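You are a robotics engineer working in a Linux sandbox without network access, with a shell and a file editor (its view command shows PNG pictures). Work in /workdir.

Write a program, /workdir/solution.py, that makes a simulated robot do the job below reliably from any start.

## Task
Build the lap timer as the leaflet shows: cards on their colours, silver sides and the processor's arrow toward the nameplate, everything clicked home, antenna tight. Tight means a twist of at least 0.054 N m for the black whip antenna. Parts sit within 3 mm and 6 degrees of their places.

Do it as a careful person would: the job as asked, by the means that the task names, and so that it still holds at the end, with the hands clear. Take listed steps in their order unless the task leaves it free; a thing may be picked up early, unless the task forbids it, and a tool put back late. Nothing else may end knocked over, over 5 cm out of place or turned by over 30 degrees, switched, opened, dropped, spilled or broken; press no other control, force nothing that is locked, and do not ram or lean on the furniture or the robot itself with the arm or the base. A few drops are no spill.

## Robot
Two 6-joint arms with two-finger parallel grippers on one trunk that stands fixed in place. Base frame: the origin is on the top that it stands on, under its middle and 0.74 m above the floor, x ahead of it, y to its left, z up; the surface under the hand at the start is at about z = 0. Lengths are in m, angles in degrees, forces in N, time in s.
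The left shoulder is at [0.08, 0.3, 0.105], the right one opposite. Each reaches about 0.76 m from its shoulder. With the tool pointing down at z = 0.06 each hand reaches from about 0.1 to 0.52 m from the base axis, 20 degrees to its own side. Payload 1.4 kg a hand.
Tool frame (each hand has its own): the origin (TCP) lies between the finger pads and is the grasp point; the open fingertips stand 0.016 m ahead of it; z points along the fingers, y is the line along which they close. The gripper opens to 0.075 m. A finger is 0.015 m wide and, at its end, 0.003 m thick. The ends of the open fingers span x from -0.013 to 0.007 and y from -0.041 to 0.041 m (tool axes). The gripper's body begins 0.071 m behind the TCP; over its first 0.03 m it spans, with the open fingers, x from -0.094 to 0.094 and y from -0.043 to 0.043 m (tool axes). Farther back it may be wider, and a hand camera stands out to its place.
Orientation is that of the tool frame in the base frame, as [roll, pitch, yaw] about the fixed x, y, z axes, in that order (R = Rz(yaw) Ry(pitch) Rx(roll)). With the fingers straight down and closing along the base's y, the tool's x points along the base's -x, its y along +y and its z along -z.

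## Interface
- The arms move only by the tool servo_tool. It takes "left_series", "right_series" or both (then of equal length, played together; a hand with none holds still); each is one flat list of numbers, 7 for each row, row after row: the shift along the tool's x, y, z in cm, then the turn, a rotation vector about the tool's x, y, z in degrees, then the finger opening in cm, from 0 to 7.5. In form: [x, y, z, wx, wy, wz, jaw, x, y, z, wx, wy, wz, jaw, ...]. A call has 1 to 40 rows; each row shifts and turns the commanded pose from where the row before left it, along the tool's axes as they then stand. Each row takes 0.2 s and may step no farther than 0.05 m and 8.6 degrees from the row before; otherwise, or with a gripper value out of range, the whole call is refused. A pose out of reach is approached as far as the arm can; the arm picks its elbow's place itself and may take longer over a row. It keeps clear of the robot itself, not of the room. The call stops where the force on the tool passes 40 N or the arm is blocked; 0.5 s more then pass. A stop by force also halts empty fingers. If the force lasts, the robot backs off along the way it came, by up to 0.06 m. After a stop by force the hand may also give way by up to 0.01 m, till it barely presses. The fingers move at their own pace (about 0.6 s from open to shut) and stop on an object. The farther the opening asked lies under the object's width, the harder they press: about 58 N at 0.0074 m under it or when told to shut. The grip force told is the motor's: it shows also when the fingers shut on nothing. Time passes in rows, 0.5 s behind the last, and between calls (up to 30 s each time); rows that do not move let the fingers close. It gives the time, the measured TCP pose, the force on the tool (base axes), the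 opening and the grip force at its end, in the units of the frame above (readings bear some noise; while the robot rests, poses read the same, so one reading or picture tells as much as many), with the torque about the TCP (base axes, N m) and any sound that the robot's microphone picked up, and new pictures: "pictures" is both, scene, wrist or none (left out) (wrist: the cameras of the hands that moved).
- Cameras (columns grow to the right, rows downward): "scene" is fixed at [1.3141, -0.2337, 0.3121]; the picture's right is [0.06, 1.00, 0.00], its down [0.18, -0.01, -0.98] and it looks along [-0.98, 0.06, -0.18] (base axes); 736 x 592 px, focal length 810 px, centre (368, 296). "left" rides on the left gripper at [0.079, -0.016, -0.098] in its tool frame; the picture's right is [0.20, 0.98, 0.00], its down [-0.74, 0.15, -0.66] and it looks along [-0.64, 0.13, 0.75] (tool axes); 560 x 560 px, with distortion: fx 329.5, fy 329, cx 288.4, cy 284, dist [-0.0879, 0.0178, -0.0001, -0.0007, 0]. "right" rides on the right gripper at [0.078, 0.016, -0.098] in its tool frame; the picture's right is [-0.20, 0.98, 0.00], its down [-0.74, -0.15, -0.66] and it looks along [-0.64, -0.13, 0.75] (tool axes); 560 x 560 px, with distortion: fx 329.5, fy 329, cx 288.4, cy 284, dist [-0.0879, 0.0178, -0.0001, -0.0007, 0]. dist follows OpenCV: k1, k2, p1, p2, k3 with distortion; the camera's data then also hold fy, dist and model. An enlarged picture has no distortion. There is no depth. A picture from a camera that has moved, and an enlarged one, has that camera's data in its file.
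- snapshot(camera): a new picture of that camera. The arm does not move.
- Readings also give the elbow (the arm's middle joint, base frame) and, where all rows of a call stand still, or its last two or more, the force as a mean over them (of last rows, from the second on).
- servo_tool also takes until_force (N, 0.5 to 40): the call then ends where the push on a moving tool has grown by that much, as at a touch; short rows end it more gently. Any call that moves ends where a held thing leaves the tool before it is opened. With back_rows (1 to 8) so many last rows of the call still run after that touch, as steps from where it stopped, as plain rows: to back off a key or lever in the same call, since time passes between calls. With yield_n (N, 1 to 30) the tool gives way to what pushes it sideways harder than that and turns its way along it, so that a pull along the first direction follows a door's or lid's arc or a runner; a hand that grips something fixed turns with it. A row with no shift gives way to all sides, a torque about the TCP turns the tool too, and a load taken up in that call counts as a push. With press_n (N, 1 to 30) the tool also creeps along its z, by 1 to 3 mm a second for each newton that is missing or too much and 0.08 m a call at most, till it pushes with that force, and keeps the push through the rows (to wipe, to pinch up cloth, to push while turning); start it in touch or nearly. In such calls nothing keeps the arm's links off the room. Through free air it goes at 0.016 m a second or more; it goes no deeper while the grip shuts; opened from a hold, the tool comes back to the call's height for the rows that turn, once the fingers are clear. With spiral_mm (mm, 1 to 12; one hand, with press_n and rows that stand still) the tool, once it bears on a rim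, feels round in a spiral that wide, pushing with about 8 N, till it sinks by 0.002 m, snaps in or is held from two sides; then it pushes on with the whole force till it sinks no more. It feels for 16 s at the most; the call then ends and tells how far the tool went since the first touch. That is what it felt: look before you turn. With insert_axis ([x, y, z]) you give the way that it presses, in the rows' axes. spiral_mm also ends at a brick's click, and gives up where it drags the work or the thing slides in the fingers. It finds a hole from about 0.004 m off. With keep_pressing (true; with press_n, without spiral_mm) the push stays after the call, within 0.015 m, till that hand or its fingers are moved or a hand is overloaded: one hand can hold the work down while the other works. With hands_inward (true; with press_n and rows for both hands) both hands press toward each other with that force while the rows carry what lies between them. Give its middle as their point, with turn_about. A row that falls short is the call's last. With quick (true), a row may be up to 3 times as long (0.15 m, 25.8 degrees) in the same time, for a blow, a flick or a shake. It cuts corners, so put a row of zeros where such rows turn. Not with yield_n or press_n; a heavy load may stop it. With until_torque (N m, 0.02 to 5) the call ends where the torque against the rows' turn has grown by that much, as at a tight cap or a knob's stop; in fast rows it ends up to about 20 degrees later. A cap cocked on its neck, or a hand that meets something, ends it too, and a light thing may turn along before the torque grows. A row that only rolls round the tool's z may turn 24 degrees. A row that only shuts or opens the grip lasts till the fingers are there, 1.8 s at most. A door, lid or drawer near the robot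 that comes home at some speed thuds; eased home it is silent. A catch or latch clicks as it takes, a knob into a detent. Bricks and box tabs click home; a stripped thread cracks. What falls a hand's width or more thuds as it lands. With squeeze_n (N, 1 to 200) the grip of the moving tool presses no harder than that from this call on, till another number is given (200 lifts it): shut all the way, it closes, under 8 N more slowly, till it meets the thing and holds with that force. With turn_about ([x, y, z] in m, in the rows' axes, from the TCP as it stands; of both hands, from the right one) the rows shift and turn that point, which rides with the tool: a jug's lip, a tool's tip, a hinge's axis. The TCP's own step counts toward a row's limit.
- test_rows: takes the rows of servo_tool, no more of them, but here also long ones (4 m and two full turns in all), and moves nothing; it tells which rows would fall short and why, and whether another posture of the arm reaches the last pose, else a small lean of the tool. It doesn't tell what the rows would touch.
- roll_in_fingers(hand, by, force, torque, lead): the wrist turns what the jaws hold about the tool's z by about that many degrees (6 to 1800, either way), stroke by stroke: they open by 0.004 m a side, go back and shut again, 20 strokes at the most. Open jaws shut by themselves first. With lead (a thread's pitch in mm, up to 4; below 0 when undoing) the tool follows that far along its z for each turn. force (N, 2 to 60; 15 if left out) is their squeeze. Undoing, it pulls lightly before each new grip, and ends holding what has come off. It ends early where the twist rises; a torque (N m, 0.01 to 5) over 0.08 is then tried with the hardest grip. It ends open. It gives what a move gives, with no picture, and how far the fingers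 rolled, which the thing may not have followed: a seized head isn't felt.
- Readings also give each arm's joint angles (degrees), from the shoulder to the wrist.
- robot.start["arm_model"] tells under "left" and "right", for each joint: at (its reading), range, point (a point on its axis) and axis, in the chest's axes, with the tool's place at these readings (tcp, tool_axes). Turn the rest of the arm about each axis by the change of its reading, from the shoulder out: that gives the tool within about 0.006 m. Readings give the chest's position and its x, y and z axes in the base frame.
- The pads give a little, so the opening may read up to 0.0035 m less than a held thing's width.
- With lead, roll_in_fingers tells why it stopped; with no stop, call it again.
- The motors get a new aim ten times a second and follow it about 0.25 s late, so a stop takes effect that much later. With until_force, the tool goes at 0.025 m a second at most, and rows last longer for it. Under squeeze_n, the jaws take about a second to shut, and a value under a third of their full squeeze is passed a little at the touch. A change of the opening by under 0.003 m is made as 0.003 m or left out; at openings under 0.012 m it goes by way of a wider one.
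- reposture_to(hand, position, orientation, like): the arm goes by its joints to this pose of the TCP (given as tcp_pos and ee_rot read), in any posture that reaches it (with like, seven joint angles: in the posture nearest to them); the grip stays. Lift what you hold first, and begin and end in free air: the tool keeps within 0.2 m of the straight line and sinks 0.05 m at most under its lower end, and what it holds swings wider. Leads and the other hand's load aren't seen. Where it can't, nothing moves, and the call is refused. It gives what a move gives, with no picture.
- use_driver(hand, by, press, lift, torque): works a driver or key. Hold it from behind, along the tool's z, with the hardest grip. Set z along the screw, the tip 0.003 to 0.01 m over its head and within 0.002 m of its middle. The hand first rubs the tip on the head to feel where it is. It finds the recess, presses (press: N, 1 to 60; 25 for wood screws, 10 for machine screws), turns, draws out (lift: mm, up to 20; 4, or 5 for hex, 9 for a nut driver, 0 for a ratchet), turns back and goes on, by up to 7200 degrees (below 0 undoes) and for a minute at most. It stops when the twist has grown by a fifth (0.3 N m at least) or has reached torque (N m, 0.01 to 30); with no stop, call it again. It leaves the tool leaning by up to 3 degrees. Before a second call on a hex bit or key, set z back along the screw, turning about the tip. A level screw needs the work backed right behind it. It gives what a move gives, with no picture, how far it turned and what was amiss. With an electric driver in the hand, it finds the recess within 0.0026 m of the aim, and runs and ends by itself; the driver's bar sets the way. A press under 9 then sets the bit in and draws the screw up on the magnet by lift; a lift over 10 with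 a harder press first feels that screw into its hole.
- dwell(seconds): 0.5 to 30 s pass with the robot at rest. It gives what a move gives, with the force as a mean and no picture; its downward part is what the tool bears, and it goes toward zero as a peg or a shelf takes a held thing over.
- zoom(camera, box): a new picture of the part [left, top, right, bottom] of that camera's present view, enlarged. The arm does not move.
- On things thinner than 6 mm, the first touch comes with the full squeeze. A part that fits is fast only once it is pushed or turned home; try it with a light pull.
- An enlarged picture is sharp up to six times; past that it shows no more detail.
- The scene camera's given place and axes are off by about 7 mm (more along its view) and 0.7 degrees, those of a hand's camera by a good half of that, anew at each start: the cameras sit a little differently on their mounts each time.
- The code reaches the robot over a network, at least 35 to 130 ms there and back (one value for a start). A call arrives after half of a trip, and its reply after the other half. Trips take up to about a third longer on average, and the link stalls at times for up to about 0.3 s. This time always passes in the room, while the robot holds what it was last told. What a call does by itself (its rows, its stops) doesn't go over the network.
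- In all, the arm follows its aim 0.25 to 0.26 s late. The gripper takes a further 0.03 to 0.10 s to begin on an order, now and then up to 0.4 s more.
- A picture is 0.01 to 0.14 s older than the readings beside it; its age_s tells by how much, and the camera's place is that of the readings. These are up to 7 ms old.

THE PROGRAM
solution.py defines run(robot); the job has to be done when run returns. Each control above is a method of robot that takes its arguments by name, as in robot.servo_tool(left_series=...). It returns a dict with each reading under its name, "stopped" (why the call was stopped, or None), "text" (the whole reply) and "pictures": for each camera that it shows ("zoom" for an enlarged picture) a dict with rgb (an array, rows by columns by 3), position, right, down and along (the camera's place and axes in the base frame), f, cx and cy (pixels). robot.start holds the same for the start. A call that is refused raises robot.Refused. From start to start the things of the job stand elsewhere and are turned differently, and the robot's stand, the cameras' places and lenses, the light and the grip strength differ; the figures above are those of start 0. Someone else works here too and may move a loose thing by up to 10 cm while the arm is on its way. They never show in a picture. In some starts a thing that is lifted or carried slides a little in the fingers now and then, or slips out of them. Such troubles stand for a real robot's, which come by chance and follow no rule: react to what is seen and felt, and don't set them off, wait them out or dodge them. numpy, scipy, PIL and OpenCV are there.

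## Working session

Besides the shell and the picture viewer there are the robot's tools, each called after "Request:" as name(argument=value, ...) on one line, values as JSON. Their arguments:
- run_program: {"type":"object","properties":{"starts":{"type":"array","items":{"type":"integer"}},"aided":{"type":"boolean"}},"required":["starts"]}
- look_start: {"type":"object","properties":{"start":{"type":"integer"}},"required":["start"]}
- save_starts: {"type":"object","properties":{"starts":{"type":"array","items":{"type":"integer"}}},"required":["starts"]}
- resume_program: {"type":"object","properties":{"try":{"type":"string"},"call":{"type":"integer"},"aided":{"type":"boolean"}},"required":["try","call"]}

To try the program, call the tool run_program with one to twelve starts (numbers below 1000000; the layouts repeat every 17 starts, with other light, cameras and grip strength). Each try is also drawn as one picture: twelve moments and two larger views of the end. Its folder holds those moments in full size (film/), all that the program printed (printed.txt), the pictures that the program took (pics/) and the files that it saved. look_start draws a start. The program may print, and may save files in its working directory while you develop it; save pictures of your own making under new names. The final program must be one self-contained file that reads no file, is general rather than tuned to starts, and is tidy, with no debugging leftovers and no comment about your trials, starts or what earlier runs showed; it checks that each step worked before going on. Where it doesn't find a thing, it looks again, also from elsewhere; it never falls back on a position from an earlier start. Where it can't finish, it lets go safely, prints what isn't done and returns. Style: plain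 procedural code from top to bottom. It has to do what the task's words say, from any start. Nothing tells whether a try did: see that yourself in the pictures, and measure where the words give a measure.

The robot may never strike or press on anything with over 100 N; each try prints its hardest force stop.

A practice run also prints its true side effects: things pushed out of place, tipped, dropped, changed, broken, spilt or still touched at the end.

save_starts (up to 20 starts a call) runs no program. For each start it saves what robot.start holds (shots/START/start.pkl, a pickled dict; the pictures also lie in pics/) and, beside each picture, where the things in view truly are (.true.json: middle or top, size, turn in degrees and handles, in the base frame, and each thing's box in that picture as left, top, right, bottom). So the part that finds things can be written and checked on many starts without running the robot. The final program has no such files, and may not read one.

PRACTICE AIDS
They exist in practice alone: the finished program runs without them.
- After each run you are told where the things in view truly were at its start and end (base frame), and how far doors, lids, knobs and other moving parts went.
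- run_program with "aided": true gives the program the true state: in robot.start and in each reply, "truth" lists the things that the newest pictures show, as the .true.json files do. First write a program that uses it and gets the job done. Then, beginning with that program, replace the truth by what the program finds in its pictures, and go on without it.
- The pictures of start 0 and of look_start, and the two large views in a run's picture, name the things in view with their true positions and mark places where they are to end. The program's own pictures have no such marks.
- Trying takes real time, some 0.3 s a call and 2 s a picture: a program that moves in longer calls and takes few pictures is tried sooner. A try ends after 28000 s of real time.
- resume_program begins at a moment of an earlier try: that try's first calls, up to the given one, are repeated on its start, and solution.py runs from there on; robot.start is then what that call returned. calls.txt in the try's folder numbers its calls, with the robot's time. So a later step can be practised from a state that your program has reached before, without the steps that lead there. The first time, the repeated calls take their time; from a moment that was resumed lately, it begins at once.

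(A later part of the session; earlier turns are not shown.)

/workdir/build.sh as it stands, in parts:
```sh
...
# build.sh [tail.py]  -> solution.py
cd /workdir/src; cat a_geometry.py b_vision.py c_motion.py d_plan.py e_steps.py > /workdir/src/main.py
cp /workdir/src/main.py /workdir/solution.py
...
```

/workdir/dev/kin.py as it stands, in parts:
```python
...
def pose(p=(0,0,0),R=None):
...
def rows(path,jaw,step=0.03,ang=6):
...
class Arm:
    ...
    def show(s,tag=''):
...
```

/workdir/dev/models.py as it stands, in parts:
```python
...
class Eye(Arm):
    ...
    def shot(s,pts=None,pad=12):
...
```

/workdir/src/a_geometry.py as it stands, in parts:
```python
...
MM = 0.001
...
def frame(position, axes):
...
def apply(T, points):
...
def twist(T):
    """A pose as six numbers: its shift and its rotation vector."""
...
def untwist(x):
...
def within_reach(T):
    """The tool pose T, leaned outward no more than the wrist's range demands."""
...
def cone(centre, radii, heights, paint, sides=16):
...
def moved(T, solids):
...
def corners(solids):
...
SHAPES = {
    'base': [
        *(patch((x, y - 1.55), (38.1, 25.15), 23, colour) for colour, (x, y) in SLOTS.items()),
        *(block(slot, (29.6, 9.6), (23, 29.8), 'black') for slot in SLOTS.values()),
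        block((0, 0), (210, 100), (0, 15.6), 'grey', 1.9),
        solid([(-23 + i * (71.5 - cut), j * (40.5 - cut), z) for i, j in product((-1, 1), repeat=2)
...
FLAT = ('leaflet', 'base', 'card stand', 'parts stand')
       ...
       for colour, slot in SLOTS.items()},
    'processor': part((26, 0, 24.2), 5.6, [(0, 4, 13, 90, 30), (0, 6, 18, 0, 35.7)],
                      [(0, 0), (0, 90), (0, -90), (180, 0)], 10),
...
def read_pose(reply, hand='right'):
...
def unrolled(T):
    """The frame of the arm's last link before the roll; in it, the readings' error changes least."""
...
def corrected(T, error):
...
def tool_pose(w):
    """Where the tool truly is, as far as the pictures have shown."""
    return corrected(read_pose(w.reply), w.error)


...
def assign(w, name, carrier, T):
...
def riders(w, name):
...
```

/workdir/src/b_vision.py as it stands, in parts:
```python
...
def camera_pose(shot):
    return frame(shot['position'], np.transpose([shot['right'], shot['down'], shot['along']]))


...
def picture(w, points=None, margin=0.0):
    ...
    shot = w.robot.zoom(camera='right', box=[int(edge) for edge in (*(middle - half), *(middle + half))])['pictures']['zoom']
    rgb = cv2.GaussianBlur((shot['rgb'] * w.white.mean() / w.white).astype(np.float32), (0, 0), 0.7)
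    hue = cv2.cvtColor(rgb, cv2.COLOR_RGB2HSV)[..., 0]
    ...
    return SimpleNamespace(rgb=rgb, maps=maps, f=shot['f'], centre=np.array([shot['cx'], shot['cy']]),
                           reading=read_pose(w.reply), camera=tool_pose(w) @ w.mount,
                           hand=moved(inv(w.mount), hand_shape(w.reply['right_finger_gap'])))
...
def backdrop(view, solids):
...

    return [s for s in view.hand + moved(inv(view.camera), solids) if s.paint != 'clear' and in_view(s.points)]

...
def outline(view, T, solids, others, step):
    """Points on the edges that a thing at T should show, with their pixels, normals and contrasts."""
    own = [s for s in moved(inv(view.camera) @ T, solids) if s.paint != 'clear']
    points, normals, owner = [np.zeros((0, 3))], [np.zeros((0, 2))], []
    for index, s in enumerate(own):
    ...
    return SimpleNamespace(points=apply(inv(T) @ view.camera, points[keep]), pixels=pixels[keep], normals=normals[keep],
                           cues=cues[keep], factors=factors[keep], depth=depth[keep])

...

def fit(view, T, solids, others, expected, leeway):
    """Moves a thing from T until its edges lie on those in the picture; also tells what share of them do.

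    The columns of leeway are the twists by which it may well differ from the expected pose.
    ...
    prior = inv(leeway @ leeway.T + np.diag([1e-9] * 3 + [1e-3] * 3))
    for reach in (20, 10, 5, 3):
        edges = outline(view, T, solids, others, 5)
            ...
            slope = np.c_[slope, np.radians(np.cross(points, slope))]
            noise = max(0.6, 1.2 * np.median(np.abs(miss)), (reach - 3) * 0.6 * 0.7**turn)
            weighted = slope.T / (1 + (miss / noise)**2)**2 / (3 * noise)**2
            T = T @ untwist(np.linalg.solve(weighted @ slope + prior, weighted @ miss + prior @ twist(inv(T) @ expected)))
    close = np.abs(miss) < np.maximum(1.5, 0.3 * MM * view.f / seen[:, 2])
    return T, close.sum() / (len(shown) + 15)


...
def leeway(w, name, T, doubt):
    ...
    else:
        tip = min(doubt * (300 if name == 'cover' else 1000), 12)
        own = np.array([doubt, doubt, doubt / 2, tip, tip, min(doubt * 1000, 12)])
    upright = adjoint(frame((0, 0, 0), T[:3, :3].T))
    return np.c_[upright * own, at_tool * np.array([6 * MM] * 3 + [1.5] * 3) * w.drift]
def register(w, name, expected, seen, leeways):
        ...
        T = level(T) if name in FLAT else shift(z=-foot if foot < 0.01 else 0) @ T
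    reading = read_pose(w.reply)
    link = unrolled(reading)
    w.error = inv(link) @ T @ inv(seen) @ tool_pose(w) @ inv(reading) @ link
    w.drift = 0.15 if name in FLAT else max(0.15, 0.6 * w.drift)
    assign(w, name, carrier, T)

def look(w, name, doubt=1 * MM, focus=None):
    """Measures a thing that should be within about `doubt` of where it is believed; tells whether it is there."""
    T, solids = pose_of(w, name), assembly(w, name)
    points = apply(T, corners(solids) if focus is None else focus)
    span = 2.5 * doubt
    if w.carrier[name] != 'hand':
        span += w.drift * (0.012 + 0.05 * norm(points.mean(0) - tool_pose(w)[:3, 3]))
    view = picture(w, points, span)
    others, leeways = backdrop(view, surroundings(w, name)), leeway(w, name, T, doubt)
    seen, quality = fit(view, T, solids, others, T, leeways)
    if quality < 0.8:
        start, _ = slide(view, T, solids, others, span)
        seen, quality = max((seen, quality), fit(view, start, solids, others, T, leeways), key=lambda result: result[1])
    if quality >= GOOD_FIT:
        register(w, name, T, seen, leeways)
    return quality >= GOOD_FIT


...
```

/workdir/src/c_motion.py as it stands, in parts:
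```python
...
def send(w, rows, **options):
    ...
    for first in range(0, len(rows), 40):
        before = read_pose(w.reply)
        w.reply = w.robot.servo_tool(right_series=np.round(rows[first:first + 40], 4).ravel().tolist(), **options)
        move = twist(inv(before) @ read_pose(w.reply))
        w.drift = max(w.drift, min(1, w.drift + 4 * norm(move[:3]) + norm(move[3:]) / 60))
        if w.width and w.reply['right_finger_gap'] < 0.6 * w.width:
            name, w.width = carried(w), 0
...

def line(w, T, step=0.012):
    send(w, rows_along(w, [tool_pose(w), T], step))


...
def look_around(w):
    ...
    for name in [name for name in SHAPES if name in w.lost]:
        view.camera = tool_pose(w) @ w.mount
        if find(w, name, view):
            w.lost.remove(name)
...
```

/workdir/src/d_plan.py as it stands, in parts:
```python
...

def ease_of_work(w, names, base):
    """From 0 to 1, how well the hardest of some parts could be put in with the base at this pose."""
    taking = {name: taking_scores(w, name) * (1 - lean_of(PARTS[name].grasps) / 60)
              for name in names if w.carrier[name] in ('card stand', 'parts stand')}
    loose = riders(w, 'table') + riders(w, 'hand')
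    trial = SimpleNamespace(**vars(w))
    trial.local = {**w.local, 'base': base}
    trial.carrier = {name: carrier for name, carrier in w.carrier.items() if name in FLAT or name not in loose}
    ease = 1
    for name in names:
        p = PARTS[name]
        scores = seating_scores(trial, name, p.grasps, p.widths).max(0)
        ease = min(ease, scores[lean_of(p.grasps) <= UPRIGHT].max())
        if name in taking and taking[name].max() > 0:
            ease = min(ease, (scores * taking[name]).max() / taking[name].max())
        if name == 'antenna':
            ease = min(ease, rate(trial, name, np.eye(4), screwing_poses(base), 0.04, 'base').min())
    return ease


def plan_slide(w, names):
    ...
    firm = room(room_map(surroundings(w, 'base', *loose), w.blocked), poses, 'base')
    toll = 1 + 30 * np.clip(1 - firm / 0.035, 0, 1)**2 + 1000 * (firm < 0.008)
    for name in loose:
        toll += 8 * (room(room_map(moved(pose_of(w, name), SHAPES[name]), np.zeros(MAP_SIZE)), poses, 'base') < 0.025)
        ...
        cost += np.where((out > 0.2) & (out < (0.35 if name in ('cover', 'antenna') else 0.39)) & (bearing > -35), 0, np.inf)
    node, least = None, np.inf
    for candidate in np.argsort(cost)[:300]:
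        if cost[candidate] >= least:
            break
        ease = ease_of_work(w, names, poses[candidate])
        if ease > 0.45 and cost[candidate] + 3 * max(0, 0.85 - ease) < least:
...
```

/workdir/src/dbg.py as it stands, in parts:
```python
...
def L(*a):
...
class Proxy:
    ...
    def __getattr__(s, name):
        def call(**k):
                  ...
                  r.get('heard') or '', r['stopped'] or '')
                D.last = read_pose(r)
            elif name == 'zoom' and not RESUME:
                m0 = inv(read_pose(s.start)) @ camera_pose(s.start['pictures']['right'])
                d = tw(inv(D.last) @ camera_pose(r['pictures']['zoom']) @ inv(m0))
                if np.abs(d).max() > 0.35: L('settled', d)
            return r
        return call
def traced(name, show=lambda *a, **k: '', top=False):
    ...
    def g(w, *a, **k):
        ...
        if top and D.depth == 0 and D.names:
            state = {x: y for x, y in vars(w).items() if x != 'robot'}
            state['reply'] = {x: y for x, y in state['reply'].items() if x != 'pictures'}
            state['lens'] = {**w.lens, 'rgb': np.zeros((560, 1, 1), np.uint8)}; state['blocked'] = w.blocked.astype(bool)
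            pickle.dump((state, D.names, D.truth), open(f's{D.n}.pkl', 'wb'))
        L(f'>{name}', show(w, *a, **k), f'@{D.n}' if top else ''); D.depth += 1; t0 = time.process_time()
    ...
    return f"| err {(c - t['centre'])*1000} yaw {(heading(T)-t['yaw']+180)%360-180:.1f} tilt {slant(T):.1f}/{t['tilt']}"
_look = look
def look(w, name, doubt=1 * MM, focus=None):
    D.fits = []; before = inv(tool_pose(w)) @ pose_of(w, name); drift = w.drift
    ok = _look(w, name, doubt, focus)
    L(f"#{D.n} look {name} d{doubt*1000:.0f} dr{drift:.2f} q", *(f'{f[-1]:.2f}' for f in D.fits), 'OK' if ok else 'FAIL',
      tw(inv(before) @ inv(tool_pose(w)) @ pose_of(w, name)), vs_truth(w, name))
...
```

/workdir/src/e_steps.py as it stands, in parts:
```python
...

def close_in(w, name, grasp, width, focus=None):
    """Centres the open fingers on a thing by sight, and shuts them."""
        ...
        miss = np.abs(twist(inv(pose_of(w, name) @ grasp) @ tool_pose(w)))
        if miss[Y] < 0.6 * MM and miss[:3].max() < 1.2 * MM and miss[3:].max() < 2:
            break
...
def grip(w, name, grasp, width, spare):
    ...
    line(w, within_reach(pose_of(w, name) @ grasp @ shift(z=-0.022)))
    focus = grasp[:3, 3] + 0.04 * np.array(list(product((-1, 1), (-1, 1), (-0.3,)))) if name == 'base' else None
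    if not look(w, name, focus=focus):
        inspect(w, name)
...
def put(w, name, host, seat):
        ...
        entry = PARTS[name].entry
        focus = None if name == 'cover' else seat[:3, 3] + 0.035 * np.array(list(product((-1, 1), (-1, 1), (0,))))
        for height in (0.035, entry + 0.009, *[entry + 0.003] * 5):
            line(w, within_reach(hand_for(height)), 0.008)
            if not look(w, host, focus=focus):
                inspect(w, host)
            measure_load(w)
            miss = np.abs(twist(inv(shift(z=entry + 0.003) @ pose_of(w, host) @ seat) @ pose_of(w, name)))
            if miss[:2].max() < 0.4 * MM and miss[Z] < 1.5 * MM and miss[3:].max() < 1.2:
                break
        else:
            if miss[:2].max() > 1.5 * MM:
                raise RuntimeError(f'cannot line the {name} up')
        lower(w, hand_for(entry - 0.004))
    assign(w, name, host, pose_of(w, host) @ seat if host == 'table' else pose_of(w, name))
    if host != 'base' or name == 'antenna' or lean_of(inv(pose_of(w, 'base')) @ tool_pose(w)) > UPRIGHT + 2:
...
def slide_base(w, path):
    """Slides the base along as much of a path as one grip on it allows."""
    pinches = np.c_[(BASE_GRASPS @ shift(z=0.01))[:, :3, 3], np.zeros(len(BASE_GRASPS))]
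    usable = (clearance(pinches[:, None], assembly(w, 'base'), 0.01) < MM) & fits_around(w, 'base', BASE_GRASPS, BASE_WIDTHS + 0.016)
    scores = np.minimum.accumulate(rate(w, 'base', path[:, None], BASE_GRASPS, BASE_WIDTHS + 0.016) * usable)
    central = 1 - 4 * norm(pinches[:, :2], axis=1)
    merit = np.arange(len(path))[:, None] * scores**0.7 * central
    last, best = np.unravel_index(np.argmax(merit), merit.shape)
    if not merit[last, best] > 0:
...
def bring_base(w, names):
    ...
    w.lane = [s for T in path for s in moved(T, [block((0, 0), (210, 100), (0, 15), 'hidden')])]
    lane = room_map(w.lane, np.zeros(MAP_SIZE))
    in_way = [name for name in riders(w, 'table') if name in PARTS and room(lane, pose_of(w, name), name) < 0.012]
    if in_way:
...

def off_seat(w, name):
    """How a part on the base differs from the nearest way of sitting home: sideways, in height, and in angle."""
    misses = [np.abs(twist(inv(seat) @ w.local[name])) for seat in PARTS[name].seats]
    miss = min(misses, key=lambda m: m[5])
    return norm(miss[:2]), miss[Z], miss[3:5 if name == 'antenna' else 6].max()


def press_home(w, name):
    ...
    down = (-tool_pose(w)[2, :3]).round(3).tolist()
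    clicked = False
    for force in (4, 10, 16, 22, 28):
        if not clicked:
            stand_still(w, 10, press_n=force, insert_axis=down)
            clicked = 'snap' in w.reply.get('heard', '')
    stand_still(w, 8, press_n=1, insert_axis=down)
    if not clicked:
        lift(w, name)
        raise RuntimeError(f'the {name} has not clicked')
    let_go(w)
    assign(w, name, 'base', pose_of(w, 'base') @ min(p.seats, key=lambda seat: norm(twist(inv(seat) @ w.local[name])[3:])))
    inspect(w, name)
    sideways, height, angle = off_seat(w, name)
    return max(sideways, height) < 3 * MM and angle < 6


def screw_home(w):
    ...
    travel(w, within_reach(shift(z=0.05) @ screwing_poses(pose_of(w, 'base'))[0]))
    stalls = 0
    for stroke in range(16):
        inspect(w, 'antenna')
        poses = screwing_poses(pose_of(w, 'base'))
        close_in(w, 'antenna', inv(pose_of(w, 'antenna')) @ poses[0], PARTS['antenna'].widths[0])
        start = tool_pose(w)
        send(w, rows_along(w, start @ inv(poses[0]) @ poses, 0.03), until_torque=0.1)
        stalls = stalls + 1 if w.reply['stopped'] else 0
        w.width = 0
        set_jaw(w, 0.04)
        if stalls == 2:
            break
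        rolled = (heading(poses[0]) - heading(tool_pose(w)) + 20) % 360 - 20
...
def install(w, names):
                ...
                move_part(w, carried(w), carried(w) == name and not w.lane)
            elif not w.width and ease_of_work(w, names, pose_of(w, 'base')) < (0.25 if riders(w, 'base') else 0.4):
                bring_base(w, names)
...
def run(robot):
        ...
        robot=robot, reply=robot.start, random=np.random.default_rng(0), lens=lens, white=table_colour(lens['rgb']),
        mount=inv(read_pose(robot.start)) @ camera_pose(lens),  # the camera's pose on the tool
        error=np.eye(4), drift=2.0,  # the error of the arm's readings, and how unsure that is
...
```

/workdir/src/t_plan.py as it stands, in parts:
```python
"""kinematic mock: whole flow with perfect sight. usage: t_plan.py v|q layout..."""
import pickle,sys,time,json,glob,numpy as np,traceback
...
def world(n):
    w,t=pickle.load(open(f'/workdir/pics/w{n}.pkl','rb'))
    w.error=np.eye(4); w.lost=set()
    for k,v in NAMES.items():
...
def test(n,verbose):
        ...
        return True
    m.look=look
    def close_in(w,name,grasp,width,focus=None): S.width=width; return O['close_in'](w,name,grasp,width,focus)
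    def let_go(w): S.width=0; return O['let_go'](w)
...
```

```bash
cd /workdir/src; cat > /tmp/d2.py <<'E'
import sys; sys.path.insert(0,'/workdir/src')
import main as m, t_plan, numpy as np
from main import *
for n in (7,8,10):
    w=t_plan.world(n); B=pose_of(w,'base'); print(n,t_plan.pp(B),'cover',t_plan.pp(pose_of(w,'cover')),'proc',t_plan.pp(pose_of(w,'processor')))
    T=B@BASE_GRASPS; sl=slack(T); b=hand_balls(T,np.minimum(BASE_WIDTHS+0.016,0.075)); hr=headroom(b); cl=clearance(b,surroundings(w,'base'),0.05); own=clearance(b,assembly(w,'base'),0.02)
    r=rate(w,'base',B,BASE_GRASPS,BASE_WIDTHS+0.016)
    for i in np.argsort(-np.minimum(sl,np.minimum(hr,own)*2000))[:7]:
        print('  ',(BASE_GRASPS[i]@shift(z=.01))[:3,3]*1000,'w%.0f lean%.0f r%.0f slack %.1f head %.0f clear %.0f own %.1f rate %.2f'%(BASE_WIDTHS[i]*1000,lean_of(T[i]),polar(T[i])[0]*1000,sl[i],hr[i]*1000,cl[i]*1000,own[i]*1000,r[i]),joints(T[i]))
    p=plan_slide(w,list(PARTS)); print('   ',*[t_plan.pp(x) for x in p[::4]],t_plan.pp(p[-1]))
E
python3 /tmp/d2.py
```

```text
7 (745,-85,0 h45 s0 r718) cover (496,-211,0 h-129 s0 r445) proc (114,76,0 h76 s0 r380)
   [-70.   19.   30.5] w10 lean52 r640 slack 23.5 head 7 clear -15 own 20.0 rate 0.00 [ 10.3  58.6  49.5  24.9  63.2 -22.8]
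   [-70.  -19.   30.5] w10 lean52 r660 slack -2.5 head 7 clear 17 own 20.0 rate 0.00 [  7.2  71.9  23.5  38.8  60.9 -25.3]
   [-70.  -19.   30.5] w30 lean8 r666 slack -12.2 head 24 clear 50 own 20.0 rate 0.00 [11.7 74.6 13.8 87.5 96.3 56.5]
   [-70.  -19.   30.5] w30 lean0 r667 slack -12.2 head 24 clear 50 own 20.0 rate 0.00 [10.1 75.3 13.8 90.9 90.  55.1]
   [-70.  -19.   30.5] w30 lean45 r663 slack -12.2 head -2 clear 50 own 20.0 rate 0.00 [  26.    80.9   13.8   67.3  131.9 -116. ]
   [-70.  -19.   30.5] w30 lean38 r663 slack -12.2 head 12 clear 50 own 20.0 rate 0.00 [  24.7   79.    13.8   72.4  124.8 -115. ]
   [-70.  -19.   30.5] w30 lean30 r664 slack -12.2 head 24 clear 50 own 20.0 rate 0.00 [  23.3   77.4   13.8   76.8  117.7 -114.6]
    (745,-85,0 h45 s0 r718) (725,-145,0 h30 s0 r683) (725,-205,0 h15 s0 r672) (685,-285,0 h15 s0 r625) (625,-345,0 h-0 s0 r567) (545,-385,0 h-0 s0 r492) (465,-365,0 h-0 s0 r410) (405,-365,0 h-15 s0 r351) (365,-325,0 h-45 s0 r306) (325,-325,0 h-60 s0 r266)
8 (494,46,0 h-5 s0 r555) cover (534,-133,0 h83 s0 r503) proc (442,-124,0 h20 s0 r421)
   [-24.   19.   30.5] w10 lean45 r547 slack 42.4 head 24 clear 36 own 20.0 rate 0.70 [ 49.7  44.9  68.4  36.7 125.2  44.9]
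   [-24.  -19.   30.5] w30 lean45 r520 slack 52.9 head 24 clear 6 own 20.0 rate 0.70 [ 30.5  38.1  80.   31.8  54.9 -44.7]
   [-24.  -19.   30.5] w30 lean38 r520 slack 44.4 head 24 clear 19 own 20.0 rate 0.75 [ 32.6  41.9  70.4  42.7  61.2 -45.9]
   [-24.  -19.   30.5] w10 lean38 r520 slack 46.0 head 24 clear 32 own 20.0 rate 0.75 [ 44.9  41.   72.   40.7 117.8  43.3]
   [-24.  -19.   30.5] w10 lean45 r519 slack 54.2 head 24 clear 24 own 20.0 rate 0.70 [ 46.9  37.1  81.8  29.4 123.8  42.1]
   [-23.    0.   78.6] w13 lean45 r534 slack 41.0 head 72 clear 50 own 20.0 rate 0.70 [ 48.2  39.3  67.   42.8 124.5  43.4]
   [-23.    0.   78.6] w13 lean60 r533 slack 41.4 head 36 clear 43 own 20.0 rate 0.60 [ 52.   32.7  86.9  17.1 136.6  37.6]
    (494,46,0 h-5 s0 r555) (574,46,0 h-5 s0 r620) (654,26,0 h-5 s0 r678) (734,-14,0 h-5 s0 r732) (734,-94,0 h-5 s0 r705) (734,-174,0 h-5 s0 r686) (714,-254,0 h-5 s0 r656) (654,-274,0 h10 s0 r595) (574,-294,0 h10 s0 r514) (494,-314,0 h10 s0 r434) (414,-314,0 h10 s0 r354) (354,-294,0 h25 s0 r294) (354,-294,0 h40 s0 r294)
10 (467,31,0 h10 s0 r525) cover (695,-113,0 h-50 s0 r662) proc (482,-122,0 h-83 s0 r458)
   [-24.   19.   30.5] w10 lean30 r509 slack 44.7 head 24 clear 50 own 20.0 rate 0.80 [ 45.5  40.3  71.3  43.3 106.9  31.7]
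   [-24.   19.   30.5] w10 lean38 r509 slack 57.0 head 24 clear 39 own 20.0 rate 0.75 [ 47.2  34.8  83.   30.7 111.6  31. ]
   [-24.   19.   30.5] w10 lean45 r508 slack 61.7 head 24 clear 37 own 20.0 rate 0.70 [ 48.8  30.8  93.2  18.1 116.3  29.6]
   [-24.  -19.   30.5] w30 lean45 r491 slack 40.9 head 24 clear 6 own 20.0 rate 0.70 [ 28.2  39.6  76.   47.1  47.8 -65.1]
   [-70.   19.   30.5] w30 lean45 r471 slack 48.1 head 24 clear -1 own 20.0 rate 0.00 [ 35.   31.7  89.4  36.   50.1 -56.6]
   [-70.   19.   30.5] w30 lean38 r472 slack 44.4 head 24 clear 9 own 20.0 rate 0.35 [ 37.5  33.9  83.   43.6  57.3 -56.8]
   [-70.   19.   30.5] w10 lean38 r470 slack 59.9 head 24 clear 32 own 20.0 rate 0.75 [ 51.   27.4  94.5  28.1 113.5  34.6]
    (467,31,0 h10 s0 r525) (547,31,0 h10 s0 r589) (587,31,0 h40 s0 r622) (647,-49,0 h40 s0 r638) (647,-129,0 h40 s0 r611) (567,-189,0 h40 s0 r519) (507,-229,0 h25 s0 r453) (447,-229,0 h10 s0 r393) (367,-249,0 h10 s0 r311) (347,-269,0 h40 s0 r289) (347,-269,0 h40 s0 r289)
```

```bash
cd /workdir/src; cat > /tmp/d3.py <<'E'
import sys; sys.path.insert(0,'/workdir/src')
import main as m, t_plan, numpy as np
from main import *
for n,names in ((15,['processor']),(11,list(PARTS)),(3,list(PARTS))):
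  w=t_plan.world(n); print(n,'base',t_plan.pp(pose_of(w,'base')))
  if n==15: w.local['base']=shift(.359,-.303)@spin(Z,45)
  for name in names:
    p=PARTS[name]; P=pose_of(w,name); T=P@p.grasps; sl=slack(T); op=np.minimum(p.widths+p.spare,0.075); b=hand_balls(T,op); hr=headroom(b); cl=clearance(b,surroundings(w,name,w.carrier[name]),0.05); own=clearance(b,assembly(w,name),0.02)
    r=taking_scores(w,name); print(' ',name,t_plan.pp(P))
    if n==15:
      for i in np.argsort(-np.minimum(sl,np.minimum(hr,own)*2000))[:7]:
        print('     ',(p.grasps[i]@shift(z=.01))[:3,3]*1000,'w%.0f lean%.0f slack %.1f head %.0f clear %.0f own %.1f rate %.2f'%(p.widths[i]*1000,lean_of(T[i]),sl[i],hr[i]*1000,cl[i]*1000,own[i]*1000,r[i]),joints(T[i]))
    else:
      out=[]
      for g in range(len(r)//48):
        rr=r[g*48:g*48+48]; ls=np.arange(-180,180,7.5)
        if rr.max()>0.05: out.append(f"g{g}:"+' '.join(f"{l:.0f}:{x*10:.0f}" for l,x in zip(ls,rr) if x>0.05 and abs(l)<=50))
      print('     ',' | '.join(out)[:330])
E
python3 /tmp/d3.py
```

```text
15 base (499,-143,0 h45 s0 r466)
  processor (590,15,0 h3 s0 r617)
      [ 0.  6. 18.] w36 lean45 slack 26.2 head 11 clear 50 own 20.0 rate 0.00 [ 35.9  56.3  52.2  31.5 112.6  24.6]
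      [ 0.  6. 18.] w36 lean38 slack -8.2 head 11 clear 50 own 20.0 rate 0.00 [ 34.7  72.1  17.8  57.  108.7  26.1]
      [ 0.  6. 18.] w36 lean52 slack 41.6 head -5 clear 50 own 20.0 rate 0.00 [ 37.1  50.5  67.6  14.7 116.4  22.4]
      [ 0.  4. 13.] w30 lean0 slack -12.2 head 7 clear 50 own 20.0 rate 0.00 [ 34.5  75.7  13.8  90.5  90.  -58.5]
      [ 0.  4. 13.] w30 lean30 slack -12.2 head 6 clear 50 own 20.0 rate 0.00 [ 26.8  74.5  13.8  78.6  62.8 -63. ]
      [ 0.  4. 13.] w30 lean8 slack -12.2 head 7 clear 50 own 20.0 rate 0.00 [ 32.7  74.9  13.8  87.6  83.5 -60.1]
      [ 0.  4. 13.] w30 lean15 slack -12.2 head 6 clear 50 own 20.0 rate 0.00 [ 30.8  74.5  13.8  84.6  76.8 -61.4]
11 base (288,-185,0 h-114 s0 r255)
  red card (103,70,7 h-82 s0 r372)
      g1:15:1 22:1 | g2:-30:5 -22:9 -15:6 -8:1
  blue card (116,-29,7 h-82 s0 r277)
      g1:30:2 38:4 45:5 | g2:-38:5 -30:7
  yellow card (96,119,7 h-82 s0 r421)
      g1:30:1 38:2 | g2:-22:3 -15:8 -8:10 0:10 8:3 | g3:22:3 30:1
  green card (109,20,7 h-82 s0 r324)
      g1:-8:1 | g2:-38:3 -30:6
  processor (291,-17,0 h-161 s0 r365)
      g0:-15:5 -8:3 | g1:-22:7 -15:9 -8:10 0:10 8:9 15:9 22:8 30:8 | g3:-15:4 -8:10 0:10 8:9 15:9 22:8
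  cover (181,-527,0 h-53 s0 r257)
      g0:-15:7 -8:10 0:10 8:9 15:9 22:8 30:4 38:1 | g2:-45:7 -38:8 -30:8 -22:9 -15:9 -8:10 0:10 8:9 15:9 22:8 30:2 | g3:-45:4 -38:8 -30:8 -22:9 -15:9 -8:10 0:10 8:9 15:9 22:8 30:8 38:8 45:6
  log stick (349,126,7 h-84 s0 r515)
      g1:22:8 30:8 38:8 45:7 | g2:22:8 30:8 38:8 45:7
  antenna (343,189,6 h-84 s0 r565)
      g1:38:3 45:7 | g6:45:1
3 base (277,-200,0 h-179 s0 r239)
  red card (149,66,7 h-65 s0 r376)
      g1:-8:4 0:9 8:9 15:9 22:8 30:8 38:8 45:7 | g2:-15:4 -8:6
  blue card (192,-25,7 h-65 s0 r305)
      g0:-38:2 -30:5 -22:3 | g1:-22:7 -15:9 -8:10 0:10 8:9 15:9 22:8 30:8 38:8 45:1 | g2:-22:3 -15:9 -8:10 0:10 8:9 15:7 22:4 30:3 38:2 45:1
  yellow card (128,111,7 h-65 s0 r417)
      g1:8:3 15:9 22:8 30:8 38:8 | g2:-8:5 0:9 8:3
  green card (171,20,7 h-65 s0 r339)
      g1:-15:8 -8:10 0:10 8:9 15:9 22:8 30:8 38:8 45:6 | g2:-15:8 -8:9 0:1
  processor (396,-82,0 h-161 s0 r401)
      g0:-8:10 0:10 8:9 15:9 22:6 30:1 | g1:-30:6 -22:9 -15:9 -8:10 0:10 8:9 15:9 22:8 30:8 38:8 45:7 | g3:8:6 15:9 22:8
  cover (196,-448,0 h-84 s0 r201)
      g0:-30:1 -22:7 -15:9 -8:10 0:10 8:9 15:9 22:8 30:8 38:8 45:7 | g2:-38:1 -30:5 -22:9 -15:9 -8:10 0:10 8:9 15:9 22:8 30:8 38:8 45:7 | g3:-45:7 -38:8 -30:8 -22:9 -15:9 -8:7
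  log stick (319,134,7 h-86 s0 r505)
      g1:15:5 22:8 30:8 38:8 45:7 | g2:22:8 30:8 38:8 45:6
  antenna (314,197,6 h-86 s0 r558)
      g1:38:1 45:5 | g5:-45:1 | g6:
```

```bash
cd /workdir/src; python3 - <<'E'
def sub(f,*pairs):
    s=open(f).read()
    for a,b in zip(pairs[::2],pairs[1::2]):
        assert s.count(a)==1,(f,a,s.count(a))
        s=s.replace(a,b)
    open(f,'w').write(s)
open('/workdir/src/ed.py','w').write('''def sub(f,*pairs):
    s=open('/workdir/src/'+f).read()
    for a,b in zip(pairs[::2],pairs[1::2]):
        assert s.count(a)==1,(f,a,s.count(a))
        s=s.replace(a,b)
    open('/workdir/src/'+f,'w').write(s)
''')
sub('a_geometry.py',
"return corrected(read_pose(w.reply), w.error)","return corrected(w.reading, w.error)",
"(0, 6, 18, 0, 35.7)]","(0, 6, 18, 0, 35.7), (0, 6, 20.5, 0, 35.7)]")
sub('b_vision.py',
"    return frame(shot['position'], np.transpose([shot['right'], shot['down'], shot['along']]))",
"    return untwist(twist(frame(shot['position'], np.transpose([shot['right'], shot['down'], shot['along']]))))",
"    rgb = cv2.GaussianBlur(","    w.reading = camera_pose(shot) @ inv(camera_pose(lens)) @ w.first_reading\n    rgb = cv2.GaussianBlur(",
"reading=read_pose(w.reply), camera","reading=w.reading, camera",
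"if s.paint != 'clear' and in_view(s.points)]","if in_view(s.points)]",
"""    own = [s for s in moved(inv(view.camera) @ T, solids) if s.paint != 'clear']
""","""    own = moved(inv(view.camera) @ T, solids)
    panes = [s for s in own + others if s.paint == 'clear']
    own, others = ([s for s in scene if s.paint != 'clear'] for scene in (own, others))
""",
"""cues=cues[keep], factors=factors[keep], depth=depth[keep])""",
"""cues=cues[keep], factors=factors[keep], depth=depth[keep],
                           veiled=cast(view, panes, pixels[keep])[1] < depth[keep] - 2 * MM)""",
'''def fit(view, T, solids, others, expected, leeway):
    """Moves a thing from T until its edges lie on those in the picture; also tells what share of them do.
''','''def agreement(view, T, solids, others):
    """What share of the edges of a thing at T lie on edges in the picture; faint ones behind the cover count less."""
    edges = outline(view, T, solids, others, 5)
    if len(edges.points) < 12:
        return 0.0
    offsets, shown = edge_offsets(view, edges, 4)
    close = shown & (np.abs(offsets) < np.maximum(1.5, 0.3 * MM * view.f / edges.depth))
    return close.sum() / (np.where(edges.veiled & ~shown, 0.25, 1).sum() + 15)


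def fit(view, T, solids, others, expected, leeway):
    """Moves a thing from T until its edges lie on those in the picture; also tells their agreement.
''',
"for reach in (20, 10, 5, 3):","for reach in (20, 9, 4):",
"(reach - 3) * 0.6","(reach - 4) * 0.6",
"""    close = np.abs(miss) < np.maximum(1.5, 0.3 * MM * view.f / seen[:, 2])
    return T, close.sum() / (len(shown) + 15)
""","""    return T, agreement(view, T, solids, others)
""",
"""    else:
        tip = min(doubt * (300 if name == 'cover' else 1000), 12)
""","""    elif w.carrier.get(name) in FLAT:
        own = np.array([0.25, 0.25, 1, 600, 600, 600]) * doubt
    else:
        tip = min(doubt * (300 if name == 'cover' else 1000), 12)
""",
"""    reading = read_pose(w.reply)
    link = unrolled(reading)
    w.error = inv(link) @ T @ inv(seen) @ tool_pose(w) @ inv(reading) @ link
""","""    link = unrolled(w.reading)
    w.error = inv(link) @ T @ inv(seen) @ tool_pose(w) @ inv(w.reading) @ link
""",
'''def look(w, name, doubt=1 * MM, focus=None):
    """Measures a thing that should be within about `doubt` of where it is believed; tells whether it is there."""
    T, solids = pose_of(w, name), assembly(w, name)
    points = apply(T, corners(solids) if focus is None else focus)
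    span = 2.5 * doubt
    if w.carrier[name] != 'hand':
        span += w.drift * (0.012 + 0.05 * norm(points.mean(0) - tool_pose(w)[:3, 3]))
    view = picture(w, points, span)
    others, leeways = backdrop(view, surroundings(w, name)), leeway(w, name, T, doubt)
    seen, quality = fit(view, T, solids, others, T, leeways)
    if quality < 0.8:
        start, _ = slide(view, T, solids, others, span)
        seen, quality = max((seen, quality), fit(view, start, solids, others, T, leeways), key=lambda result: result[1])
    if quality >= GOOD_FIT:
        register(w, name, T, seen, leeways)
    return quality >= GOOD_FIT
''','''def stray(w, name, doubt):
    """How far from where it is believed a thing may show."""
    if w.carrier[name] == 'hand':
        return 2.5 * doubt
    return 2.5 * doubt + w.drift * (0.012 + 0.05 * norm((pose_of(w, name) - tool_pose(w))[:3, 3]))


def measure(w, view, name, doubt):
    """Measures a thing that should be within about `doubt` of where it is believed; tells whether it is there."""
    view.camera = tool_pose(w) @ w.mount
    T, solids = pose_of(w, name), assembly(w, name)
    others, leeways = backdrop(view, surroundings(w, name)), leeway(w, name, T, doubt)
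    results = [fit(view, T, solids, others, T, leeways)]
    if results[0][1] < 0.75:
        start, _ = slide(view, T, solids, others, stray(w, name, doubt))
        results.append(fit(view, start, solids, others, T, leeways))
    if w.carrier[name] == 'hand':  # it counts as having slipped only where that fits clearly better
        results.append((T, agreement(view, T, solids, others) + 0.06))
    seen, quality = max(results, key=lambda result: result[1])
    if quality >= GOOD_FIT:
        register(w, name, T, seen, leeways)
    return quality >= GOOD_FIT


def look(w, name, doubt=1 * MM, focus=None):
    """Measures a thing in a new picture of it, or of some points on it."""
    points = apply(pose_of(w, name), corners(assembly(w, name)) if focus is None else focus)
    return measure(w, picture(w, points, stray(w, name, doubt)), name, doubt)
''')
sub('c_motion.py',
"""        before = read_pose(w.reply)
        w.reply = w.robot.servo_tool(right_series=np.round(rows[first:first + 40], 4).ravel().tolist(), **options)
        move = twist(inv(before) @ read_pose(w.reply))
""","""        w.reply = w.robot.servo_tool(right_series=np.round(rows[first:first + 40], 4).ravel().tolist(), **options)
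        move, w.reading = twist(inv(w.reading) @ read_pose(w.reply)), read_pose(w.reply)
        w.clicked |= 'snap' in w.reply.get('heard', '')
""",
"""def line(w, T, step=0.012):
    send(w, rows_along(w, [tool_pose(w), T], step))
""","""def line(w, T, step=0.012):
    send(w, rows_along(w, [tool_pose(w), T, T], step))
""",
"""        view.camera = tool_pose(w) @ w.mount
        if find(""","""        view.camera = tool_pose(w) @ w.mount
        if find(""")
sub('d_plan.py',
"""    loose = riders(w, 'table') + riders(w, 'hand')
    trial = SimpleNamespace(**vars(w))
    trial.local = {**w.local, 'base': base}
    trial.carrier = {name: carrier for name, carrier in w.carrier.items() if name in FLAT or name not in loose}
    ease = 1
    for name in names:
        p = PARTS[name]
        scores = seating_scores(trial, name, p.grasps, p.widths).max(0)
        ease = min(ease, scores[lean_of(p.grasps) <= UPRIGHT].max())
""","""    trial = SimpleNamespace(**vars(w))
    trial.local = {**w.local, 'base': base}
    trial.carrier = {name: carrier for name, carrier in w.carrier.items() if name in FLAT or carrier in FLAT}
    ease = 1
    for name in names:
        p = PARTS[name]
        scores = seating_scores(trial, name, p.grasps, p.widths).max(0)
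        trial.carrier[name], trial.local[name] = 'base', p.seats[0]
        ease = min(ease, scores[lean_of(p.grasps) <= UPRIGHT].max())
""",
"""screwing_poses(base), 0.04, 'base').min())
    return ease""","""screwing_poses(base), 0.04, 'base').min())
        if ease < 0.1:
            break
    return ease""",
"""    toll = 1 + 30 * np.clip(1 - firm / 0.035, 0, 1)**2 + 1000 * (firm < 0.008)
""","""    toll = 1 + 30 * np.clip(1 - firm / 0.035, 0, 1)**2 + 1000 * (firm < 0.008) + 200 * np.maximum(0, polar(poses)[0] - 0.52)
""",
"""def ease_of_work(w, names, base):
    \"\"\"From 0 to 1, how well the hardest of some parts could be put in with the base at this pose.\"\"\"
    taking = {name: taking_scores(w, name) * (1 - lean_of(PARTS[name].grasps) / 60)
              for name in names if w.carrier[name] in ('card stand', 'parts stand')}
""","""def offers(w, names):
    \"\"\"For the parts to be put in, the scores of the grasps by which they can be taken off their stands.\"\"\"
    return {name: taking_scores(w, name) * np.maximum(0, 1 - lean_of(PARTS[name].grasps) / 60)
            * (w.carrier[name] in ('card stand', 'parts stand')) for name in names}


def ease_of_work(w, taking, base):
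    \"\"\"From 0 to 1, how well the hardest of the parts on offer could be put in with the base at this pose.\"\"\"
""",
"""    for name in names:
        p = PARTS[name]
        scores = seating""","""    for name in taking:
        p = PARTS[name]
        scores = seating""",
"if name in taking and taking[name].max() > 0:","if taking[name].max() > 0:",
"    node, least = None, np.inf\n","    taking, node, least = offers(w, names), None, np.inf\n",
"ease_of_work(w, names, poses[candidate])","ease_of_work(w, taking, poses[candidate])")
open('d_plan.py','a').write('''

def slide_merits(w, path):
    """The merit of each grasp on the base for sliding it up to each pose of a path."""
    pinches = np.c_[(BASE_GRASPS @ shift(z=0.01))[:, :3, 3], np.zeros(len(BASE_GRASPS))]
    usable = clearance(pinches[:, None], assembly(w, 'base'), 0.01) < MM
    usable &= fits_around(w, 'base', BASE_GRASPS, BASE_WIDTHS + 0.016)
    scores = np.minimum.accumulate(rate(w, 'base', path[:, None], BASE_GRASPS, BASE_WIDTHS + 0.016) * usable)
    return np.arange(len(path))[:, None] * scores**0.7 * (1 - 4 * norm(pinches[:, :2], axis=1))
''')
sub('e_steps.py',
"""    pinches = np.c_[(BASE_GRASPS @ shift(z=0.01))[:, :3, 3], np.zeros(len(BASE_GRASPS))]
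    usable = (clearance(pinches[:, None], assembly(w, 'base'), 0.01) < MM) & fits_around(w, 'base', BASE_GRASPS, BASE_WIDTHS + 0.016)
    scores = np.minimum.accumulate(rate(w, 'base', path[:, None], BASE_GRASPS, BASE_WIDTHS + 0.016) * usable)
    central = 1 - 4 * norm(pinches[:, :2], axis=1)
    merit = np.arange(len(path))[:, None] * scores**0.7 * central
""","""    merit = slide_merits(w, path)
""",
"""    lane = room_map(w.lane, np.zeros(MAP_SIZE))
""","""    if not slide_merits(w, path).max() > 0:
        w.lane += moved(path[0], [cone((0, 0), (280, 280), (0, 15), 'hidden')])
    lane = room_map(w.lane, np.zeros(MAP_SIZE))
""",
"ease_of_work(w, names, pose_of(w, 'base'))","ease_of_work(w, offers(w, names), pose_of(w, 'base'))",
"if miss[Y] < 0.6 * MM and miss[:3].max() < 1.2 * MM and miss[3:].max() < 2:","if miss[Y] < 0.8 * MM and miss[:3].max() < 1.5 * MM and miss[3:].max() < 2:",
"""        focus = None if name == 'cover' else seat[:3, 3] + 0.035 * np.array(list(product((-1, 1), (-1, 1), (0,))))
        for height in (0.035, entry + 0.009, *[entry + 0.003] * 5):
            line(w, within_reach(hand_for(height)), 0.008)
            if not look(w, host, focus=focus):
                inspect(w, host)
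            measure_load(w)
            miss = np.abs(twist(inv(shift(z=entry + 0.003) @ pose_of(w, host) @ seat) @ pose_of(w, name)))
            if miss[:2].max() < 0.4 * MM and miss[Z] < 1.5 * MM and miss[3:].max() < 1.2:
                break
        else:
            if miss[:2].max() > 1.5 * MM:
                raise RuntimeError(f'cannot line the {name} up')
        lower(w, hand_for(entry - 0.004))
""","""        for height in (0.035, *(entry + np.array([10, 5, 4, 3, 2.5, 2.5, 2.5]) * MM)):
            line(w, within_reach(hand_for(height)), 0.008)
            sight = np.r_[apply(pose_of(w, host), around(seat, 0.09 if name == 'cover' else 0.04)),
                          apply(pose_of(w, name), corners(SHAPES[name]))]
            view = picture(w, sight, 0.005)
            if not measure(w, view, host, 1 * MM):
                inspect(w, host)
            if not measure(w, view, name, 1.5 * MM):
                measure_load(w)
            miss = np.abs(twist(inv(pose_of(w, host) @ seat) @ pose_of(w, name)))
            if miss[:2].max() < 0.5 * MM and miss[Z] < entry + 0.006 and miss[3:].max() < 1.3:
                break
        else:
            if miss[:2].max() > 1.2 * MM:
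                raise RuntimeError(f'cannot line the {name} up')
        w.clicked = False
        lower(w, hand_for(entry - 0.004))
""",
"    focus = grasp[:3, 3] + 0.04 * np.array(list(product((-1, 1), (-1, 1), (-0.3,)))) if name == 'base' else None\n",
"    focus = around(grasp @ shift(z=0.012), 0.04) if name == 'base' else None\n",
"def close_in(w, name, grasp, width, focus=None):",
'''def around(T, radius):
    """The corners of a level square about a pose."""
    return T[:3, 3] + radius * np.array(list(product((-1, 1), (-1, 1), (0,))))


def close_in(w, name, grasp, width, focus=None):''',
"""    clicked = False
    for force in (4, 10, 16, 22, 28):
        if not clicked:
            stand_still(w, 10, press_n=force, insert_axis=down)
            clicked = 'snap' in w.reply.get('heard', '')
    stand_still(w, 8, press_n=1, insert_axis=down)
    if not clicked:
        lift(w, name)
        raise RuntimeError(f'the {name} has not clicked')
    let_go(w)
    assign(w, name, 'base', pose_of(w, 'base') @ min(p.seats, key=lambda seat: norm(twist(inv(seat) @ w.local[name])[3:])))
    inspect(w, name)
    sideways, height, angle = off_seat(w, name)
    return max(sideways, height) < 3 * MM and angle < 6
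""","""    for force in (4, 10, 16, 22, 28):
        if not w.clicked:
            stand_still(w, 8, press_n=force, insert_axis=down)
    stand_still(w, 8, press_n=1, insert_axis=down)
    if not w.clicked:
        lift(w, name)
        raise RuntimeError(f'the {name} has not clicked')
    let_go(w)
    return sits_home(w, name)
""",
'''def off_seat(w, name):
    """How a part on the base differs from the nearest way of sitting home: sideways, in height, and in angle."""
    misses = [np.abs(twist(inv(seat) @ w.local[name])) for seat in PARTS[name].seats]
    miss = min(misses, key=lambda m: m[5])
    return norm(miss[:2]), miss[Z], miss[3:5 if name == 'antenna' else 6].max()
''','''def nearest_seat(w, name):
    return min(PARTS[name].seats, key=lambda seat: norm(twist(inv(seat) @ w.local[name])[3:]))


def off_seat(w, name):
    """How a part on the base differs from sitting home: sideways, in height, and in angle."""
    miss = np.abs(twist(inv(nearest_seat(w, name)) @ w.local[name]))
    return norm(miss[:2]), miss[Z], miss[3:5 if name == 'antenna' else 6].max()


def sits_home(w, name):
    """Tells by sight whether a part sits in its place."""
    w.local[name] = nearest_seat(w, name)
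    inspect(w, name)
    sideways, height, angle = off_seat(w, name)
    home = sideways < 2.5 * MM and height < 2 * MM and angle < 5
    if home:
        w.local[name] = nearest_seat(w, name)
    return home
''',
"""    stalls = 0
    for stroke in range(16):
        inspect(w, 'antenna')
        poses = screwing_poses(pose_of(w, 'base'))
        close_in(w, 'antenna', inv(pose_of(w, 'antenna')) @ poses[0], PARTS['antenna'].widths[0])
        start = tool_pose(w)
        send(w, rows_along(w, start @ inv(poses[0]) @ poses, 0.03), until_torque=0.1)
""","""    inspect(w, 'antenna')
    w.local['antenna'] = shift(z=1.5 * MM) @ nearest_seat(w, 'antenna')
    sight = np.r_[around(w.local['antenna'], 0.045), apply(w.local['antenna'], corners(SHAPES['antenna']))]
    stalls = 0
    for stroke in range(14):
        base = pose_of(w, 'base')
        close_in(w, 'base', inv(base) @ screwing_poses(base)[0], PARTS['antenna'].widths[0], sight)
        poses = screwing_poses(pose_of(w, 'base'))
        send(w, rows_along(w, tool_pose(w) @ inv(poses[0]) @ poses, 0.03), until_torque=0.15)
""",
"""    inspect(w, 'antenna')
    sideways, height, angle = off_seat(w, 'antenna')
    line(w, within_reach(shift(z=0.03) @ tool_pose(w)))
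    line(w, within_reach(shift(z=0.04) @ tool_pose(w)))
    return stalls == 2 and max(sideways, height) < 2 * MM and angle < 6
""","""    home = sits_home(w, 'antenna')
    line(w, within_reach(shift(z=0.06) @ tool_pose(w)))
    return home and stalls == 2
""",
"""        mount=inv(read_pose(robot.start))""","""        reading=read_pose(robot.start), first_reading=read_pose(robot.start), clicked=False,
        mount=inv(read_pose(robot.start))""")
sub('t_plan.py',
"w.error=np.eye(4); w.lost=set()","w.error=np.eye(4); w.lost=set(); w.reading=m.read_pose(w.reply); w.clicked=False",
"    m.look=look\n","    m.look=look; m.picture=lambda *a:None; m.measure=lambda *a:True\n")
sub('dbg.py',
"""_look = look
def look(w, name, doubt=1 * MM, focus=None):
    D.fits = []; before = inv(tool_pose(w)) @ pose_of(w, name); drift = w.drift
    ok = _look(w, name, doubt, focus)
""","""_measure = measure
def snapshot(w):
    state = {x: y for x, y in vars(w).items() if x != 'robot'}
    state['reply'] = {x: y for x, y in state['reply'].items() if x not in ('pictures', 'truth', 'text')}
    state['lens'] = {**w.lens, 'rgb': np.zeros((560, 1, 1), np.uint8)}; state['blocked'] = w.blocked.astype(bool)
    return state
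def measure(w, view, name, doubt):
    D.fits = []; before = inv(tool_pose(w)) @ pose_of(w, name); drift = w.drift
    pickle.dump(({**snapshot(w), 'blocked': None, 'lane': []}, name, doubt, D.truth), open(f"st/{D.n}_{name}.pkl", 'wb'))
    ok = _measure(w, view, name, doubt)
""",
"""            state = {x: y for x, y in vars(w).items() if x != 'robot'}
            state['reply'] = {x: y for x, y in state['reply'].items() if x != 'pictures'}
            state['lens'] = {**w.lens, 'rgb': np.zeros((560, 1, 1), np.uint8)}; state['blocked'] = w.blocked.astype(bool)
            pickle.dump((state, D.names""","""            pickle.dump((snapshot(w), D.names""",
"""                D.last = read_pose(r)
            elif name == 'zoom' and not RESUME:
                m0 = inv(read_pose(s.start)) @ camera_pose(s.start['pictures']['right'])
                d = tw(inv(D.last) @ camera_pose(r['pictures']['zoom']) @ inv(m0))
                if np.abs(d).max() > 0.35: L('settled', d)
""","",
"TN = {","os.makedirs('st', exist_ok=True)\nTN = {",
"""    D.fits = []
    ok = _find(""","""    D.fits = []; pickle.dump(({**snapshot(w), 'blocked': None, 'lane': []}, name, None, D.truth), open(f"st/{D.n}_f{name}.pkl", 'wb'))
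    ok = _find(""")
E
cd ..; ./build.sh dbg.py; cd src; (OMP_NUM_THREADS=1 python3 t_plan.py q 0 1 2 3 4 5 6 7 > /tmp/a.txt 2>&1 &  OMP_NUM_THREADS=1 python3 t_plan.py q 8 9 10 12 13 15 16 11 > /tmp/b.txt 2>&1; wait); cut -c1-600 /tmp/a.txt /tmp/b.txt | sed -E 's/,0 h/ h/g; s/ s0//g; s/ goal \([^)]*\)//g'
```

```text
1511 /workdir/solution.py
0 left [] 9s calls 266 rows 1496 pics 95 slack (3.8, 'grip base')
    put processor lean0 w30 table(279,-273 h-29 r221); slide 10 (485,-108 h91 r466)->(405,-288 h91 r345); put cover lean45 w13 table(508,-96 h141 r493)
1 left [] 6s calls 282 rows 1575 pics 104 slack (4.5, 'put log stick')
    slide 10 (567,-139 h69 r532)->(407,-299 h84 r347); put processor lean30 w36 table(279,-273 h-29 r221); pull (767,-158 h-23 r721); pull (726,-167 h-23 r679); pull (684,-175 h-23 r637); put cover lean52 w13 table(465,-98 h-26 r453)
2 left [] 4s calls 281 rows 1646 pics 101 slack (3.3, 'grip cover')
    slide 20 (556,-188 h-95 r508)->(396,-208 h100 r348); pull (732,-14 h-179 r730); pull (694,-31 h-179 r688); put cover lean60 w13 table(554,-139 h-98 r520); put cover lean15 w13 base
3 left [] 17s calls 245 rows 1312 pics 95 slack (5.9, 'put cover')
    slide 4 (277,-200 h-179 r239)->(317,-180 h166 r284); put yellow card lean15 w8 base; put log stick lean22 w9 base; put antenna lean45 w10 base
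4 left [] 7s calls 283 rows 1660 pics 101 slack (4.1, 'grip cover')
    slide 14 (552,-232 h-110 r497)->(372,-312 h-170 r312); put processor lean15 w30 table(225,-115 h161 r248); pull (733,-138 h-49 r692); pull (692,-148 h-49 r650); put cover lean53 w55 table(167,-69 h-51 r254)
5 left [] 5s calls 264 rows 1370 pics 92 slack (3.1, 'grip cover')
    slide 17 (475,-76 h76 r472)->(335,-296 h16 r275); pull (701,-62 h-135 r684); put cover lean60 w13 table(425,-72 h-71 r430)
6 left [] 5s calls 274 rows 1531 pics 104 slack (3.1, 'grip processor')
    slide 9 (451,-111 h-47 r434)->(371,-191 h-107 r330); put yellow card lean23 w8 base; pull (722,36 h175 r742); pull (684,17 h175 r700); pull (647,-2 h175 r658); put cover lean60 w13 table(519,-241 h-104 r463)
7 left ['red card', 'blue card', 'yellow card', 'green card', 'processor', 'cover', 'log stick', 'antenna'] 10s calls 50 rows 195 pics 6 slack (3.3, 'put cover')
    put cover lean15 w13 table(206,100 h-79 r425); !!red card: no grip on the base lets it be slid; !!red card: no grip on the base lets it be slid; !!red card: no grip on the base lets it be slid; !!red card: no grip on the base lets it be slid; !!red card: no grip on the base lets it be slid; !!red card: no grip on the base lets it be slid; !!red card: no grip on the base lets it be slid; !!red card: no grip on the base lets it be slid; !!red card: no grip on the base lets it be slid; !!red card: no grip on the base lets it be slid
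8 left [] 11s calls 298 rows 1501 pics 101 slack (3.2, 'grip cover')
    put processor lean7 w30 table(188,-124 h-76 r217); put cover lean23 w13 table(234,129 h142 r463); slide 22 (494,46 h-5 r555)->(354,-294 h40 r294); put processor lean0 w30 table(453,-347 h-54 r396)
9 left [] 5s calls 273 rows 1728 pics 98 slack (3.7, 'grip antenna')
    slide 14 (506,-45 h180 r514)->(366,-245 h-180 r311); pull (730,1 h-99 r734); pull (691,-16 h-99 r692); pull (653,-34 h-99 r650); put cover lean60 w55 table(425,-72 h-71 r430)
10 left [] 8s calls 299 rows 1701 pics 99 slack (4.0, 'grip base')
    put processor lean0 w36 table(280,-32 h-172 r347); slide 27 (467,31 h10 r525)->(487,-9 h-35 r517); slide 21 (487,-9 h-35 r517)->(367,-249 h-140 r311); put cover lean60 w55 table(303,16 h39 r398)
12 left [] 14s calls 282 rows 1543 pics 99 slack (3.4, 'put processor')
    slide 21 (539,-25 h88 r552)->(459,-105 h118 r444); slide 15 (459,-105 h118 r444)->(379,-185 h-92 r339); pull (719,-110 h63 r686); pull (678,-121 h63 r644); put cover lean60 w55 table(229,8 h178 r352)
13 left [] 5s calls 256 rows 1475 pics 89 slack (3.3, 'grip cover')
    slide 13 (457,16 h-174 r507)->(297,-104 h-159 r308); put cover lean53 w55 table(491,-291 h18 r432)
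15 left [] 6s calls 278 rows 1463 pics 101 slack (3.5, 'put log stick')
    slide 9 (499,-143 h45 r466)->(359,-303 h45 r299); put processor lean45 w36 table(446,-386 h72 r396); pull (700,-66 h164 r681); pull (660,-81 h164 r639); put cover lean53 w13 table(465,-129 h164 r440)
16 left [] 5s calls 260 rows 1378 pics 95 slack (3.9, 'grip cover')
    slide 12 (518,-217 h7 r465)->(338,-297 h37 r278); pull (723,-82 h-104 r698); pull (683,-95 h-104 r656); put cover lean60 w55 table(459,-87 h-63 r452)
11 left ['red card', 'blue card', 'yellow card', 'green card', 'processor', 'cover', 'log stick', 'antenna'] 143s calls 33 rows 115 pics 0 slack (-123.9, '')
    !!red card: no place for the base within reach; !!red card: no place for the base within reach; !!red card: no place for the base within reach; !!red card: no place for the base within reach; !!red card: no place for the base within reach; !!red card: no place for the base within reach; !!red card: no place for the base within reach; !!red card: no place for the base within reach; !!red card: no place for the base within reach; !!red card: no place for the base within reach
```

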